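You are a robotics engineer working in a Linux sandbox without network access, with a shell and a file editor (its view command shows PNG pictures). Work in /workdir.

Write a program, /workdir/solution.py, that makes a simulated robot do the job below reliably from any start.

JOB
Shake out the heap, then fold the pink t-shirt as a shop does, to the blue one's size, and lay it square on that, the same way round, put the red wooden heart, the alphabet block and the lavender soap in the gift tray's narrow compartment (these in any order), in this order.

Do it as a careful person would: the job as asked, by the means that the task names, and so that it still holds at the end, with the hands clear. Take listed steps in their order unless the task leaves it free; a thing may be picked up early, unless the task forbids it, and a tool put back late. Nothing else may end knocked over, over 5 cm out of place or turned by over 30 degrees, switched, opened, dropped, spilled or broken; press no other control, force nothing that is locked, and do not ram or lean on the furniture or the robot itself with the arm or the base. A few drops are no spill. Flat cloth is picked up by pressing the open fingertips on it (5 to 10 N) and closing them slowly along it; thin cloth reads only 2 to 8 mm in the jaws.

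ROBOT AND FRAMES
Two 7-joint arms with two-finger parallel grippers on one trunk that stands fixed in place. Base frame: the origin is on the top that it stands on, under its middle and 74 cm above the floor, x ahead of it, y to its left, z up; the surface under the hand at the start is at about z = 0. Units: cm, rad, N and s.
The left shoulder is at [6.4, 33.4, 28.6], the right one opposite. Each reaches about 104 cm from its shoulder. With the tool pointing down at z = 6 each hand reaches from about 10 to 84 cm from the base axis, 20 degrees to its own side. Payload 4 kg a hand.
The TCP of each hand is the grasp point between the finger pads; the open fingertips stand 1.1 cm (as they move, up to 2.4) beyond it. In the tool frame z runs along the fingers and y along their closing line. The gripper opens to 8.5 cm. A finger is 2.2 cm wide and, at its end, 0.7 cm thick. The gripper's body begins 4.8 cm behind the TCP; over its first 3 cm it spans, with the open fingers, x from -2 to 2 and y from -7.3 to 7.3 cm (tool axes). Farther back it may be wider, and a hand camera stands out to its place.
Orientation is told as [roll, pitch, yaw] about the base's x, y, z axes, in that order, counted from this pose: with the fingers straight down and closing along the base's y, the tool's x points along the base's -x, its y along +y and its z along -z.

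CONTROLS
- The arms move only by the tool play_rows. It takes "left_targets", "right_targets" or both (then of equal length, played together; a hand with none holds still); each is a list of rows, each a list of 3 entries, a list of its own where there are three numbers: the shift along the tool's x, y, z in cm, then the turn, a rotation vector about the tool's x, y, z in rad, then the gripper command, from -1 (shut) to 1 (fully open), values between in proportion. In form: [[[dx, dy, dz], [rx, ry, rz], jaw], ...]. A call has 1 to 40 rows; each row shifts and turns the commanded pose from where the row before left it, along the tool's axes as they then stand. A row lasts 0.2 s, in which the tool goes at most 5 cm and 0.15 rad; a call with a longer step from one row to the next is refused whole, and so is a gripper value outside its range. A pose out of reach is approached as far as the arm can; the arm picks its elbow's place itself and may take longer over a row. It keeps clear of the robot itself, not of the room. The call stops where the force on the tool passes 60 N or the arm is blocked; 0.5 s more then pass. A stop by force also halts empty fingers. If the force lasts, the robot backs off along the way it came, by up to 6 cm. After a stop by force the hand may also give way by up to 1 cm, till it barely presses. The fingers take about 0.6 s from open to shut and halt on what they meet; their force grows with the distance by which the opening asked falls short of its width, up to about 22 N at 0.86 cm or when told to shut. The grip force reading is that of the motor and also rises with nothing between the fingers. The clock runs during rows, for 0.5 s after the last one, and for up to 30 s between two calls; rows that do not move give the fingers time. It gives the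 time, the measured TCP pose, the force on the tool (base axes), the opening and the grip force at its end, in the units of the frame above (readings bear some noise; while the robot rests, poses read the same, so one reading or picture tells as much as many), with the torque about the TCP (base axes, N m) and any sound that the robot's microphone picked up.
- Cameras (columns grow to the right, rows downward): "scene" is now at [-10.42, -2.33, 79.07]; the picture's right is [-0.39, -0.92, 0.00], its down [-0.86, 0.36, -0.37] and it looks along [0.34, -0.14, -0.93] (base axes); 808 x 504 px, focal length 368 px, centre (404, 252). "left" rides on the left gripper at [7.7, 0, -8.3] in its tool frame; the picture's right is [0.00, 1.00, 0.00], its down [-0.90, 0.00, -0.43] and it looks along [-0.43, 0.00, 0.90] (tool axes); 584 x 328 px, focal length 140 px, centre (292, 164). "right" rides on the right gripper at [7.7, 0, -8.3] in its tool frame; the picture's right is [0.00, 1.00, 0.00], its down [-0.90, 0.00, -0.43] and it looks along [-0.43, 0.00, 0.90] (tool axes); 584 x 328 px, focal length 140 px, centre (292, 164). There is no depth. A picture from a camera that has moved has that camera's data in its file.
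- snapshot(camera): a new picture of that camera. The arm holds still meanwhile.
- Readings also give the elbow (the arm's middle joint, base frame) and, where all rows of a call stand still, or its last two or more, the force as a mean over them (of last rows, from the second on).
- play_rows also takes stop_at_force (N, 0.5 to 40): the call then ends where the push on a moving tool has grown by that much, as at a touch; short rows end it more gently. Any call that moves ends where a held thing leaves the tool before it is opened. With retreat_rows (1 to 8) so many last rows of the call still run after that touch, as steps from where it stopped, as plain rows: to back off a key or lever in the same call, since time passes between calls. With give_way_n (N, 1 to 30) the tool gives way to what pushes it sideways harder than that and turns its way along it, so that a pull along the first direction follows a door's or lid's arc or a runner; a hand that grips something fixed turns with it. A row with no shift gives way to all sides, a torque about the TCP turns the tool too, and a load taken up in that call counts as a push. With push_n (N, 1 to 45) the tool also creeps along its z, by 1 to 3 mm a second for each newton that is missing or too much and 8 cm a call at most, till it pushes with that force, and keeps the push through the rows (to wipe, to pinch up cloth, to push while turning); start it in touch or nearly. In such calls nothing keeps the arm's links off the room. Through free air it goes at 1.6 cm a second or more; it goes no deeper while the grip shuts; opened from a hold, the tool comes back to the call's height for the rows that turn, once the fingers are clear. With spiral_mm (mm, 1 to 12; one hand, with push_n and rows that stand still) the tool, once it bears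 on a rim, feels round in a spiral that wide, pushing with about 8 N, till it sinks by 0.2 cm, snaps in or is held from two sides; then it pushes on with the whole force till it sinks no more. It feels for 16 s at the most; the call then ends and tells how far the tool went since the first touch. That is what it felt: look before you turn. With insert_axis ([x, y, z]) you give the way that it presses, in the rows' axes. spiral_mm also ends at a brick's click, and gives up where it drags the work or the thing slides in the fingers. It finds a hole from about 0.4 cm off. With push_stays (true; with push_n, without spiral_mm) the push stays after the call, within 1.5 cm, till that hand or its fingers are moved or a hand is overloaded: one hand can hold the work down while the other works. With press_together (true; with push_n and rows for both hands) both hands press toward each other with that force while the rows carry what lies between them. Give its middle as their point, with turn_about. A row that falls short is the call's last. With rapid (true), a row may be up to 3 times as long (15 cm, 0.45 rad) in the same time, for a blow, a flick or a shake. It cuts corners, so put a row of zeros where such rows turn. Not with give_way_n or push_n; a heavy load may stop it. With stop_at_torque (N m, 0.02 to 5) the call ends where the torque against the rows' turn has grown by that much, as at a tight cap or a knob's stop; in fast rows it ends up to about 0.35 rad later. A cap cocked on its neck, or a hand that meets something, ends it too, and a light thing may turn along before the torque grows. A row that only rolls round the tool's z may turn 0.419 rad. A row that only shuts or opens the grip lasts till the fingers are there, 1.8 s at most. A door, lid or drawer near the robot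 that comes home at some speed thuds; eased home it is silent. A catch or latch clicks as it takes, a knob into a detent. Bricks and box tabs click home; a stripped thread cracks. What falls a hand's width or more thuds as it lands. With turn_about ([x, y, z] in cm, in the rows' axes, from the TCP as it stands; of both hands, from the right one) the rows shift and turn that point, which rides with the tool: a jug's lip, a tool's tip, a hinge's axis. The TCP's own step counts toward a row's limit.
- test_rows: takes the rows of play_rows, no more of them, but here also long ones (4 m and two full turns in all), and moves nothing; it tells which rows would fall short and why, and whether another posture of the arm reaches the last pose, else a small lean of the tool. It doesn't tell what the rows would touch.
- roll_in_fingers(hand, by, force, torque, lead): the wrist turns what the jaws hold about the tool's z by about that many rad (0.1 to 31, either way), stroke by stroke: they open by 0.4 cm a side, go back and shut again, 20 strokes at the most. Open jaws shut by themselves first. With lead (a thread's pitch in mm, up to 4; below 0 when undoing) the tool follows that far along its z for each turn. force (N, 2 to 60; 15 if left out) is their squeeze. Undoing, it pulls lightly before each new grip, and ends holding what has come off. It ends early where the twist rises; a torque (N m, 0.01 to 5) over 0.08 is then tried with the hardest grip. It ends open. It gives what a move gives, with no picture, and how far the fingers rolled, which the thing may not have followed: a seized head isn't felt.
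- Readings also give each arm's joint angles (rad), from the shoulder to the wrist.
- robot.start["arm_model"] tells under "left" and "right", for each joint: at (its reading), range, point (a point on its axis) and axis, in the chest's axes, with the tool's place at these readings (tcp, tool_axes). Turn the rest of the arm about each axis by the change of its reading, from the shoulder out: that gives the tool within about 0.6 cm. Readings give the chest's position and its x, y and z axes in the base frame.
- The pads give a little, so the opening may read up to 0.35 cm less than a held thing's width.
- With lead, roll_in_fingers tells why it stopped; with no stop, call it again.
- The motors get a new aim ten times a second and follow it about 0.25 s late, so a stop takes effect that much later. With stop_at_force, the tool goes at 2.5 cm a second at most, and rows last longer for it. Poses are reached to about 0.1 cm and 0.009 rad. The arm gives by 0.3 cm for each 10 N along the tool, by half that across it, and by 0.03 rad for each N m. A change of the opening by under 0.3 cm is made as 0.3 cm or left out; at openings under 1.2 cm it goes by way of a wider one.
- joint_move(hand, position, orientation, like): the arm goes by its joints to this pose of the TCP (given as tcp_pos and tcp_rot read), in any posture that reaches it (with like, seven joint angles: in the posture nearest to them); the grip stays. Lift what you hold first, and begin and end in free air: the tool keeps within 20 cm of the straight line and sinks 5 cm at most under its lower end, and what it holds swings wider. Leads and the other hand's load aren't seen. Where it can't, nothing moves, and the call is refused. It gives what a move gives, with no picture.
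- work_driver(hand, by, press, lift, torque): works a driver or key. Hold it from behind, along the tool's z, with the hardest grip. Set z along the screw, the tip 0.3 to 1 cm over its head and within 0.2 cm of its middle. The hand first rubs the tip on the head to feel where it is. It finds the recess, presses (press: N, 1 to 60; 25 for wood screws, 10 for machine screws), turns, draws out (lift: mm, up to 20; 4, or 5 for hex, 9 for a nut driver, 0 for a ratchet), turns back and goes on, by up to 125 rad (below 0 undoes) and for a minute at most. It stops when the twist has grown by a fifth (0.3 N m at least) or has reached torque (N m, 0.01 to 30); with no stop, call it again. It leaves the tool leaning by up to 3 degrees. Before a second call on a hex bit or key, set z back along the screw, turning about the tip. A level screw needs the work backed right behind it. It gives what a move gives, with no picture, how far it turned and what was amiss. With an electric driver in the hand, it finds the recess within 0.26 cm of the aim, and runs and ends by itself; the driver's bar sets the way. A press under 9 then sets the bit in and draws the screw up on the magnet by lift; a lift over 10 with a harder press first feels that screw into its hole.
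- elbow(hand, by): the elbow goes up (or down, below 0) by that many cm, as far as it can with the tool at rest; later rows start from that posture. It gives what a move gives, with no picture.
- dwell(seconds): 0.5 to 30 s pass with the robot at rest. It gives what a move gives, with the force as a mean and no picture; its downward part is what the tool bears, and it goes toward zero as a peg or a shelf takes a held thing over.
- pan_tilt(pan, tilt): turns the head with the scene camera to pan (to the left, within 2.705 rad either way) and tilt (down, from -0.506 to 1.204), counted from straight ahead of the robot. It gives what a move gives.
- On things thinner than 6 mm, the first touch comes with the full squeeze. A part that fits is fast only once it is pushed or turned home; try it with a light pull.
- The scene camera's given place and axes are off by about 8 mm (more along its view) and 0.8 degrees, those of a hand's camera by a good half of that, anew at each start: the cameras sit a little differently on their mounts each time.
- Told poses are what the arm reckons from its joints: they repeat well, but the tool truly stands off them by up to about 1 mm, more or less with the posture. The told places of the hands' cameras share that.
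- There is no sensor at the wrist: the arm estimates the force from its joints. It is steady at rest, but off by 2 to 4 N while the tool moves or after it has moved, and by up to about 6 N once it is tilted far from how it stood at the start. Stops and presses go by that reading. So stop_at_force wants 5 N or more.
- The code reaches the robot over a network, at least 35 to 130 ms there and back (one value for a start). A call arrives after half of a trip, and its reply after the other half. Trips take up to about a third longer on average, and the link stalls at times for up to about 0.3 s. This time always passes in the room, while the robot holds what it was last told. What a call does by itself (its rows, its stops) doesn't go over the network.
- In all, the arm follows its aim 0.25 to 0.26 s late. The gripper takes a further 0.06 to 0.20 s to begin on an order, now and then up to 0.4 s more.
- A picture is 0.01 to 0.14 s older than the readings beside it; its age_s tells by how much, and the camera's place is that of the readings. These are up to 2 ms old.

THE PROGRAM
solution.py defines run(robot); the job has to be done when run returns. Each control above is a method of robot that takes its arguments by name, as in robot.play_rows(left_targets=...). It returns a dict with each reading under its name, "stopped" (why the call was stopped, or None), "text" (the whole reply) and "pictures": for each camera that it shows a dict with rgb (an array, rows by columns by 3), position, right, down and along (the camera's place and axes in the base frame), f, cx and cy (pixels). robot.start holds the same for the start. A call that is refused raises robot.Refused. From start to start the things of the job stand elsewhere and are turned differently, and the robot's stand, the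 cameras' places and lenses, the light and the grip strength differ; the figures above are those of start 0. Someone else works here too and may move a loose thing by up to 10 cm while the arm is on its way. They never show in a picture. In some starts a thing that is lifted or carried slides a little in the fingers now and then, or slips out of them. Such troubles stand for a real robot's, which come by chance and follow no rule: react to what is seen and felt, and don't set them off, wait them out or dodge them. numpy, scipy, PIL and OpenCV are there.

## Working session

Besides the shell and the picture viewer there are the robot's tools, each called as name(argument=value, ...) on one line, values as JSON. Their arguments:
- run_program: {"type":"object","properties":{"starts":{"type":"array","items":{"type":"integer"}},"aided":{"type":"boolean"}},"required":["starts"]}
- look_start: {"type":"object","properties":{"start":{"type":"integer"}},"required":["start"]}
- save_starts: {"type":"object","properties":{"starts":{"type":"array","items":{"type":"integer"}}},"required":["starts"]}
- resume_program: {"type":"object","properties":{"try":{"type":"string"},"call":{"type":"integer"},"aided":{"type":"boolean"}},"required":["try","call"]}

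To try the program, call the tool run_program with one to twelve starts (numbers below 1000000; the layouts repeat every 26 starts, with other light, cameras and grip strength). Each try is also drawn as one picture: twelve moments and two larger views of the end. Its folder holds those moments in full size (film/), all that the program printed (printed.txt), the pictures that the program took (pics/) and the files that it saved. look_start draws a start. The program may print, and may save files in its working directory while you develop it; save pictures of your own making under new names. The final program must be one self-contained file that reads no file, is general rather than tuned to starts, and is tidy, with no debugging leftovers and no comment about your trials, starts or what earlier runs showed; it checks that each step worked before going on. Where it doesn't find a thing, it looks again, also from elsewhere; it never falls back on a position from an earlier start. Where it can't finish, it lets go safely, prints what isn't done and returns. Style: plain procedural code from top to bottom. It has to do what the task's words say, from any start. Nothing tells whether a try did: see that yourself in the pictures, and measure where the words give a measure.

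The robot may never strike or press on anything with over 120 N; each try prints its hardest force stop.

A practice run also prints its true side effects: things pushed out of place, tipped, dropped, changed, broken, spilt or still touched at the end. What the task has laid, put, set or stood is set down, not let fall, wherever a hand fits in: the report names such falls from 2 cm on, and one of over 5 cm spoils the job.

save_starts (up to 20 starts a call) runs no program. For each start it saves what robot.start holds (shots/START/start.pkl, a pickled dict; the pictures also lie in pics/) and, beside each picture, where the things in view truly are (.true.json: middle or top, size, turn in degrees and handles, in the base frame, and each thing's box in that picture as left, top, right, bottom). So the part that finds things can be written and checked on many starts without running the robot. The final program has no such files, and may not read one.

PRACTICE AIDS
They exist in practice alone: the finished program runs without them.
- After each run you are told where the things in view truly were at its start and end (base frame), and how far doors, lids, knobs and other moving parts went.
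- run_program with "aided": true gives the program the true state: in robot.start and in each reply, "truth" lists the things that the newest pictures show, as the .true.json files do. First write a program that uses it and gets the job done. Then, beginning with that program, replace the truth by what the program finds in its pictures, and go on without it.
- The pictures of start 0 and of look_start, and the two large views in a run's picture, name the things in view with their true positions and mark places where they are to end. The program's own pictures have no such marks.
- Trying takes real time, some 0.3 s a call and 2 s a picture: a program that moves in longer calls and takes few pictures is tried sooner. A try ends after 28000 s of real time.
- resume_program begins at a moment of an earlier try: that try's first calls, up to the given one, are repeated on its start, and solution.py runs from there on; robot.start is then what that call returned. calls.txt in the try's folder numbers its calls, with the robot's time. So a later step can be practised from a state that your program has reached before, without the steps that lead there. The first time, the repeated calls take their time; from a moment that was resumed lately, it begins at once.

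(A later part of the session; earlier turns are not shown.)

run_program(starts=[156,158,159,160,162,165,166,167,172,182], aided=true)

```text
start 156: the program ran to its end; ended at 179 s after 97 calls; force stops 0; side effects: red wooden heart was let fall 4 cm into its place; alphabet block was let fall 3 cm into its place; picture: runs/044_start156/film.png
truly, at the start (base frame, cm): pink baby t-shirt middle [16.9, -55.7, 3.4], its own corners (two of the hem, then the upper outer ends) [[21.4, -51.5, 0.2], [18.5, -53.4, 0.2], [8.5, -51.1, 0.6], [21.1, -64.6, 0.1]], the middle of its top edge [9.2, -60.6, 0.8], 23% lying open; red wooden heart middle [50.1, -32.4, 1.7], turned 88.0 degrees; gift tray's narrow compartment top [23.6, 22.1, 0.5], turned 91.0 degrees; alphabet block middle [42.4, -32.2, 2.6], turned 94.0 degrees; lavender soap middle [34.8, -32.0, 1.9], turned 83.0 degrees; small green board middle [42.4, -32.2, 0.4], turned 88.0 degrees; folded blue baby t-shirt middle [39.7, 22.5, 3.5], turned 92.0 degrees; folded yellow baby t-shirt middle [39.1, 22.5, 1.5], turned 91.0 degrees
truly, at the end (base frame, cm): pink baby t-shirt middle [16.9, -55.7, 3.4], its own corners (two of the hem, then the upper outer ends) [[21.4, -51.5, 0.2], [18.5, -53.4, 0.2], [8.5, -51.1, 0.6], [21.1, -64.6, 0.1]], the middle of its top edge [9.2, -60.6, 0.8], 23% lying open; red wooden heart middle [23.9, 13.1, 1.4], turned 1.0 degrees; gift tray's narrow compartment top [23.6, 22.1, 0.5], turned 91.0 degrees; alphabet block middle [23.6, 18.8, 2.3], turned 93.0 degrees; lavender soap middle [23.7, 28.9, 1.6], turned 1.0 degrees; folded blue baby t-shirt middle [39.7, 22.5, 3.5], turned 92.0 degrees; folded yellow baby t-shirt middle [39.1, 22.5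, 1.5], turned 91.0 degrees; white gift tray middle [35.4, 22.3, 1.3], turned 91.0 degrees; small green board middle [42.4, -32.2, 0.4], turned 88.0 degrees

start 158: the program ran to its end; ended at 225 s after 128 calls; force stops 0; side effects: alphabet block was let fall 4 cm into its place; picture: runs/044_start158/film.png
truly, at the start (base frame, cm): pink baby t-shirt middle [28.6, -57.6, 3.4], its own corners (two of the hem, then the upper outer ends) [[34.3, -55.6, 0.2], [30.9, -56.2, 0.2], [22.6, -50.2, 0.6], [29.0, -67.5, 0.1]], the middle of its top edge [19.6, -59.1, 0.8], 23% lying open; red wooden heart middle [19.4, -37.3, 1.7], turned -84.0 degrees; gift tray's narrow compartment top [27.0, 14.0, 0.5], turned 104.0 degrees; alphabet block middle [27.1, -36.6, 2.6], turned -78.0 degrees; lavender soap middle [34.7, -35.8, 1.9], turned -89.0 degrees; small green board middle [27.1, -36.6, 0.4], turned -84.0 degrees; folded blue baby t-shirt middle [42.6, 18.0, 3.5], turned 104.0 degrees; folded yellow baby t-shirt middle [42.1, 17.3, 1.5], turned 103.0 degrees; white gift tray middle [38.5, 16.8, 1.3], turned 104.0 degrees
truly, at the end (base frame, cm): pink baby t-shirt middle [28.6, -57.6, 3.4], its own corners (two of the hem, then the upper outer ends) [[34.3, -55.6, 0.2], [30.9, -56.2, 0.2], [22.6, -50.2, 0.6], [29.0, -67.5, 0.1]], the middle of its top edge [19.6, -59.1, 0.8], 23% lying open; red wooden heart middle [27.0, 13.8, 1.4], turned 56.0 degrees; gift tray's narrow compartment top [26.9, 14.2, 0.5], turned 103.0 degrees; alphabet block middle [29.9, 6.5, 2.3], turned 14.0 degrees; lavender soap middle [25.4, 20.9, 2.3], turned -77.0 degrees; folded blue baby t-shirt middle [42.6, 18.1, 3.5], turned 104.0 degrees; folded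 yellow baby t-shirt middle [42.0, 17.4, 1.5], turned 103.0 degrees; white gift tray middle [38.4, 16.9, 1.3], turned 103.0 degrees; small green board middle [27.1, -36.6, 0.4], turned -84.0 degrees

start 159: the program ran to its end; ended at 309 s after 184 calls; force stops 0; side effects: red wooden heart was let fall 3 cm into its place; alphabet block was let fall 5 cm into its place; picture: runs/044_start159/film.png
truly, at the start (base frame, cm): pink baby t-shirt middle [30.0, -42.6, 3.4], its own corners (two of the hem, then the upper outer ends) [[33.2, -37.4, 0.2], [31.0, -40.0, 0.2], [20.7, -40.5, 0.6], [36.5, -50.0, 0.1]], the middle of its top edge [23.9, -49.4, 0.8], 23% lying open; red wooden heart middle [32.8, -21.0, 1.7], turned -91.0 degrees; gift tray's narrow compartment top [24.2, 34.3, 0.5], turned 110.0 degrees; alphabet block middle [40.5, -21.2, 2.6], turned -85.0 degrees; lavender soap middle [48.1, -21.3, 1.9], turned -96.0 degrees; small green board middle [40.5, -21.2, 0.4], turned -91.0 degrees
truly, at the end (base frame, cm): pink baby t-shirt middle [30.0, -42.6, 3.4], its own corners (two of the hem, then the upper outer ends) [[33.2, -37.4, 0.2], [31.0, -40.0, 0.2], [20.7, -40.5, 0.6], [36.5, -50.0, 0.1]], the middle of its top edge [23.9, -49.4, 0.8], 23% lying open; red wooden heart middle [23.8, 36.3, 1.4], turned -129.0 degrees; gift tray's narrow compartment top [24.2, 34.3, 0.5], turned 110.0 degrees; alphabet block middle [26.4, 31.2, 2.3], turned -70.0 degrees; lavender soap middle [22.4, 40.7, 1.6], turned -159.0 degrees; small green board middle [40.5, -21.2, 0.4], turned -91.0 degrees; folded blue baby t-shirt middle [39.3, 39.9, 3.5], turned 110.0 degrees; folded yellow baby t-shirt middle [38.9, 39.3, 1.5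], turned 109.0 degrees; white gift tray middle [35.3, 38.3, 1.3], turned 110.0 degrees

start 160: the program ran to its end; ended at 341 s after 198 calls; force stops 1, the hardest at 60 N; side effects: alphabet block was let fall 4 cm into its place; picture: runs/044_start160/film.png
truly, at the start (base frame, cm): pink baby t-shirt middle [18.7, -47.9, 3.4], its own corners (two of the hem, then the upper outer ends) [[23.8, -44.4, 0.2], [20.7, -45.9, 0.2], [11.2, -42.0, 0.6], [21.5, -57.3, 0.1]], the middle of its top edge [10.4, -51.5, 0.8], 23% lying open; red wooden heart middle [30.0, -33.1, 1.7], turned -15.0 degrees; gift tray's narrow compartment top [27.2, 39.5, 0.5], turned 80.0 degrees; alphabet block middle [32.0, -25.6, 2.6], turned -9.0 degrees; lavender soap middle [33.9, -18.2, 1.9], turned -20.0 degrees; small green board middle [32.0, -25.6, 0.4], turned -15.0 degrees
truly, at the end (base frame, cm): pink baby t-shirt middle [18.7, -47.9, 3.4], its own corners (two of the hem, then the upper outer ends) [[23.8, -44.4, 0.2], [20.7, -45.9, 0.2], [11.2, -42.0, 0.6], [21.5, -57.3, 0.1]], the middle of its top edge [10.4, -51.5, 0.8], 23% lying open; red wooden heart middle [27.3, 34.6, 3.4], turned -8.0 degrees; gift tray's narrow compartment top [26.3, 39.5, 0.5], turned 80.0 degrees; alphabet block middle [23.5, 32.2, 2.3], turned 97.0 degrees; lavender soap middle [27.3, 41.7, 2.3], turned -100.0 degrees; folded blue baby t-shirt middle [42.2, 36.8, 3.5], turned 80.0 degrees; folded yellow baby t-shirt middle [41.8, 37.6, 1.5], turned 79.0 degrees; small green board middle [32.0, -25.6, 0.4], turned -15.0 degrees; white gift tray middle [37.9, 37.4, 1.3], turned 80.0 degrees

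start 162: the program ran to its end; ended at 280 s after 159 calls; force stops 0; side effects: lavender soap was let fall 4 cm into its place; picture: runs/044_start162/film.png
truly, at the start (base frame, cm): pink baby t-shirt middle [16.3, -46.7, 3.4], its own corners (two of the hem, then the upper outer ends) [[20.5, -42.2, 0.2], [17.8, -44.3, 0.2], [7.7, -42.7, 0.6], [21.2, -55.3, 0.1]], the middle of its top edge [9.0, -52.1, 0.8], 23% lying open; red wooden heart middle [43.0, -26.1, 1.7], turned -161.0 degrees; gift tray's narrow compartment top [22.8, 32.6, 0.5], turned 98.0 degrees; alphabet block middle [45.5, -33.4, 2.6], turned -155.0 degrees; lavender soap middle [48.0, -40.6, 1.9], turned -166.0 degrees; small green board middle [45.5, -33.4, 0.4], turned -161.0 degrees
truly, at the end (base frame, cm): pink baby t-shirt middle [16.3, -46.7, 3.4], its own corners (two of the hem, then the upper outer ends) [[20.5, -42.2, 0.2], [17.8, -44.3, 0.2], [7.7, -42.7, 0.6], [21.2, -55.3, 0.1]], the middle of its top edge [9.0, -52.1, 0.8], 23% lying open; red wooden heart middle [24.7, 25.1, 1.4], turned -133.0 degrees; gift tray's narrow compartment top [22.8, 32.6, 0.5], turned 98.0 degrees; alphabet block middle [21.0, 38.6, 2.3], turned -166.0 degrees; lavender soap middle [23.6, 29.6, 1.6], turned -172.0 degrees; folded blue baby t-shirt middle [38.7, 35.0, 3.5], turned 98.0 degrees; folded yellow baby t-shirt middle [38.2, 34.4, 1.5], turned 98.0 degrees; small green board middle [45.5, -33.5, 0.4], turned -161.0 degrees; white gift tray middle [34.5, 34.2, 1.3], turned 98.0 degrees

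start 165: the program ran to its end; ended at 352 s after 214 calls; force stops 0; side effects: red wooden heart was let fall 2 cm into its place; lavender soap was let fall 5 cm into its place; picture: runs/044_start165/film.png
truly, at the start (base frame, cm): pink baby t-shirt middle [29.9, -36.5, 3.4], its own corners (two of the hem, then the upper outer ends) [[35.2, -33.4, 0.2], [31.9, -34.7, 0.2], [22.7, -30.3, 0.6], [32.1, -46.1, 0.1]], the middle of its top edge [21.3, -39.7, 0.8], 24% lying open; red wooden heart middle [31.7, -20.8, 1.7], turned 21.0 degrees; gift tray's narrow compartment top [25.1, 42.2, 0.5], turned 77.0 degrees; alphabet block middle [28.9, -13.6, 2.6], turned 27.0 degrees; lavender soap middle [26.2, -6.5, 1.9], turned 16.0 degrees; small green board middle [28.9, -13.6, 0.4], turned 21.0 degrees
truly, at the end (base frame, cm): pink baby t-shirt middle [29.9, -36.5, 3.4], its own corners (two of the hem, then the upper outer ends) [[35.2, -33.4, 0.2], [31.9, -34.7, 0.2], [22.7, -30.3, 0.6], [32.1, -46.1, 0.1]], the middle of its top edge [21.3, -39.7, 0.8], 24% lying open; red wooden heart middle [26.3, 43.5, 1.4], turned 165.0 degrees; gift tray's narrow compartment top [25.1, 42.2, 0.5], turned 76.0 degrees; alphabet block middle [26.4, 48.3, 2.3], turned 76.0 degrees; lavender soap middle [23.2, 38.9, 1.6], turned -17.0 degrees; folded blue baby t-shirt middle [40.8, 38.6, 3.5], turned 77.0 degrees; folded yellow baby t-shirt middle [40.4, 39.5, 1.5], turned 76.0 degrees; white gift tray middle [36.6, 39.4, 1.3], turned 76.0 degrees; small green board middle [28.9, -13.6, 0.4], turned 21.0 degrees

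start 166: the program ran to its end; ended at 185 s after 102 calls; force stops 0; side effects: alphabet block was let fall 4 cm into its place; lavender soap was let fall 5 cm into its place; picture: runs/044_start166/film.png
truly, at the start (base frame, cm): pink baby t-shirt middle [28.3, -46.7, 3.4], its own corners (two of the hem, then the upper outer ends) [[33.6, -43.7, 0.2], [30.4, -44.9, 0.2], [21.2, -40.3, 0.6], [30.3, -56.4, 0.1]], the middle of its top edge [19.7, -49.7, 0.8], 23% lying open; red wooden heart middle [33.8, -18.1, 1.7], turned 138.0 degrees; gift tray's narrow compartment top [22.1, 30.0, 0.5], turned 81.0 degrees; alphabet block middle [28.6, -23.8, 2.6], turned 144.0 degrees; lavender soap middle [23.5, -29.5, 1.9], turned 133.0 degrees
truly, at the end (base frame, cm): pink baby t-shirt middle [28.3, -46.7, 3.4], its own corners (two of the hem, then the upper outer ends) [[33.6, -43.7, 0.2], [30.4, -44.9, 0.2], [21.2, -40.3, 0.6], [30.3, -56.4, 0.1]], the middle of its top edge [19.7, -49.7, 0.8], 23% lying open; red wooden heart middle [23.2, 35.8, 1.4], turned 20.0 degrees; gift tray's narrow compartment top [22.1, 30.0, 0.5], turned 81.0 degrees; alphabet block middle [20.0, 27.1, 2.3], turned 170.0 degrees; lavender soap middle [20.8, 21.0, 1.6], turned 170.0 degrees; folded blue baby t-shirt middle [38.0, 27.7, 3.5], turned 81.0 degrees; folded yellow baby t-shirt middle [37.6, 28.4, 1.5], turned 81.0 degrees; white gift tray middle [33.7, 28.2, 1.3], turned 81.0 degrees; small green board middle [28.6, -23.8, 0.4], turned 138.0 degrees

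start 167: the program ran to its end; ended at 331 s after 228 calls; force stops 0; side effects: alphabet block was let fall 5 cm into its place; picture: runs/044_start167/film.png
truly, at the start (base frame, cm): pink baby t-shirt middle [16.2, -46.0, 3.4], its own corners (two of the hem, then the upper outer ends) [[21.7, -43.3, 0.2], [18.4, -44.3, 0.2], [9.4, -39.3, 0.6], [17.9, -55.7, 0.1]], the middle of its top edge [7.5, -48.6, 0.8], 23% lying open; red wooden heart middle [40.5, -30.6, 1.7], turned -33.0 degrees; gift tray's narrow compartment top [27.5, 38.9, 0.5], turned 85.0 degrees; alphabet block middle [44.8, -24.2, 2.6], turned -27.0 degrees; lavender soap middle [48.9, -17.8, 1.9], turned -38.0 degrees; small green board middle [44.8, -24.2, 0.4], turned -33.0 degrees
truly, at the end (base frame, cm): pink baby t-shirt middle [16.2, -46.0, 3.4], its own corners (two of the hem, then the upper outer ends) [[21.7, -43.3, 0.2], [18.4, -44.3, 0.2], [9.4, -39.3, 0.6], [17.9, -55.7, 0.1]], the middle of its top edge [7.5, -48.6, 0.8], 23% lying open; red wooden heart middle [28.7, 46.1, 2.5], turned -95.0 degrees; gift tray's narrow compartment top [27.5, 38.9, 0.5], turned 85.0 degrees; alphabet block middle [23.5, 22.4, 1.8], turned 0.0 degrees; lavender soap middle [26.2, 35.5, 1.6], turned -7.0 degrees; folded blue baby t-shirt middle [43.6, 37.6, 3.5], turned 85.0 degrees; small green board middle [44.8, -24.2, 0.4], turned -33.0 degrees; folded yellow baby t-shirt middle [43.2, 38.1, 1.5], turned 84.0 degrees; white gift tray middle [39.3, 37.8, 1.3], turned 85.0 degrees
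Not done: putting the block (the block is not where it was)

start 172: the program ran to its end; ended at 206 s after 124 calls; force stops 0; side effects: alphabet block was let fall 5 cm into its place; picture: runs/044_start172/film.png
truly, at the start (base frame, cm): pink baby t-shirt middle [15.8, -45.4, 3.4], its own corners (two of the hem, then the upper outer ends) [[18.8, -40.1, 0.2], [16.6, -42.8, 0.2], [6.4, -43.7, 0.6], [22.6, -52.5, 0.1]], the middle of its top edge [10.0, -52.5, 0.8], 23% lying open; red wooden heart middle [47.0, -26.1, 1.7], turned 55.0 degrees; gift tray's narrow compartment top [26.0, 23.9, 0.5], turned 98.0 degrees; alphabet block middle [40.7, -21.7, 2.6], turned 61.0 degrees; lavender soap middle [34.4, -17.3, 1.9], turned 50.0 degrees; small green board middle [40.7, -21.7, 0.4], turned 55.0 degrees
truly, at the end (base frame, cm): pink baby t-shirt middle [15.8, -45.4, 3.4], its own corners (two of the hem, then the upper outer ends) [[18.8, -40.1, 0.2], [16.6, -42.8, 0.2], [6.4, -43.7, 0.6], [22.6, -52.5, 0.1]], the middle of its top edge [10.0, -52.5, 0.8], 23% lying open; red wooden heart middle [25.2, 24.3, 2.2], turned -82.0 degrees; gift tray's narrow compartment top [26.0, 23.9, 0.5], turned 98.0 degrees; alphabet block middle [28.3, 18.8, 2.3], turned 11.0 degrees; lavender soap middle [25.4, 30.6, 2.3], turned -83.0 degrees; folded blue baby t-shirt middle [41.9, 26.2, 3.5], turned 98.0 degrees; folded yellow baby t-shirt middle [41.4, 25.6, 1.5], turned 97.0 degrees; white gift tray middle [37.7, 25.5, 1.3], turned 98.0 degrees; small green board middle [40.7, -21.7, 0.4], turned 55.0 degrees

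start 182: the program ran to its end; ended at 221 s after 124 calls; force stops 0; side effects: lavender soap was let fall 5 cm into its place; picture: runs/044_start182/film.png
truly, at the start (base frame, cm): pink baby t-shirt middle [16.9, -55.7, 3.4], its own corners (two of the hem, then the upper outer ends) [[21.4, -51.5, 0.2], [18.5, -53.4, 0.2], [8.5, -51.1, 0.6], [21.1, -64.6, 0.1]], the middle of its top edge [9.2, -60.6, 0.8], 23% lying open; red wooden heart middle [50.1, -32.4, 1.7], turned 88.0 degrees; gift tray's narrow compartment top [23.6, 22.1, 0.5], turned 91.0 degrees; alphabet block middle [42.4, -32.2, 2.6], turned 94.0 degrees; lavender soap middle [34.8, -32.0, 1.9], turned 83.0 degrees; small green board middle [42.4, -32.2, 0.4], turned 88.0 degrees; folded blue baby t-shirt middle [39.7, 22.5, 3.5], turned 92.0 degrees; folded yellow baby t-shirt middle [39.1, 22.5, 1.5], turned 91.0 degrees; white gift tray middle [35.4, 22.3, 1.3], turned 91.0 degrees
truly, at the end (base frame, cm): pink baby t-shirt middle [16.9, -55.7, 3.4], its own corners (two of the hem, then the upper outer ends) [[21.4, -51.5, 0.2], [18.5, -53.4, 0.2], [8.5, -51.1, 0.6], [21.1, -64.6, 0.1]], the middle of its top edge [9.2, -60.6, 0.8], 23% lying open; red wooden heart middle [22.2, 22.0, 1.4], turned 6.0 degrees; gift tray's narrow compartment top [22.7, 22.1, 0.5], turned 92.0 degrees; alphabet block middle [21.8, 28.8, 2.3], turned 21.0 degrees; lavender soap middle [23.1, 13.3, 1.6], turned 1.0 degrees; folded blue baby t-shirt middle [38.8, 22.7, 3.5], turned 92.0 degrees; folded yellow baby t-shirt middle [38.2, 22.6, 1.5], turned 91.0 degrees; white gift tray middle [34.5, 22.5, 1.3], turned 92.0 degrees; small green board middle [42.4, -32.2,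 0.4], turned 88.0 degrees
```

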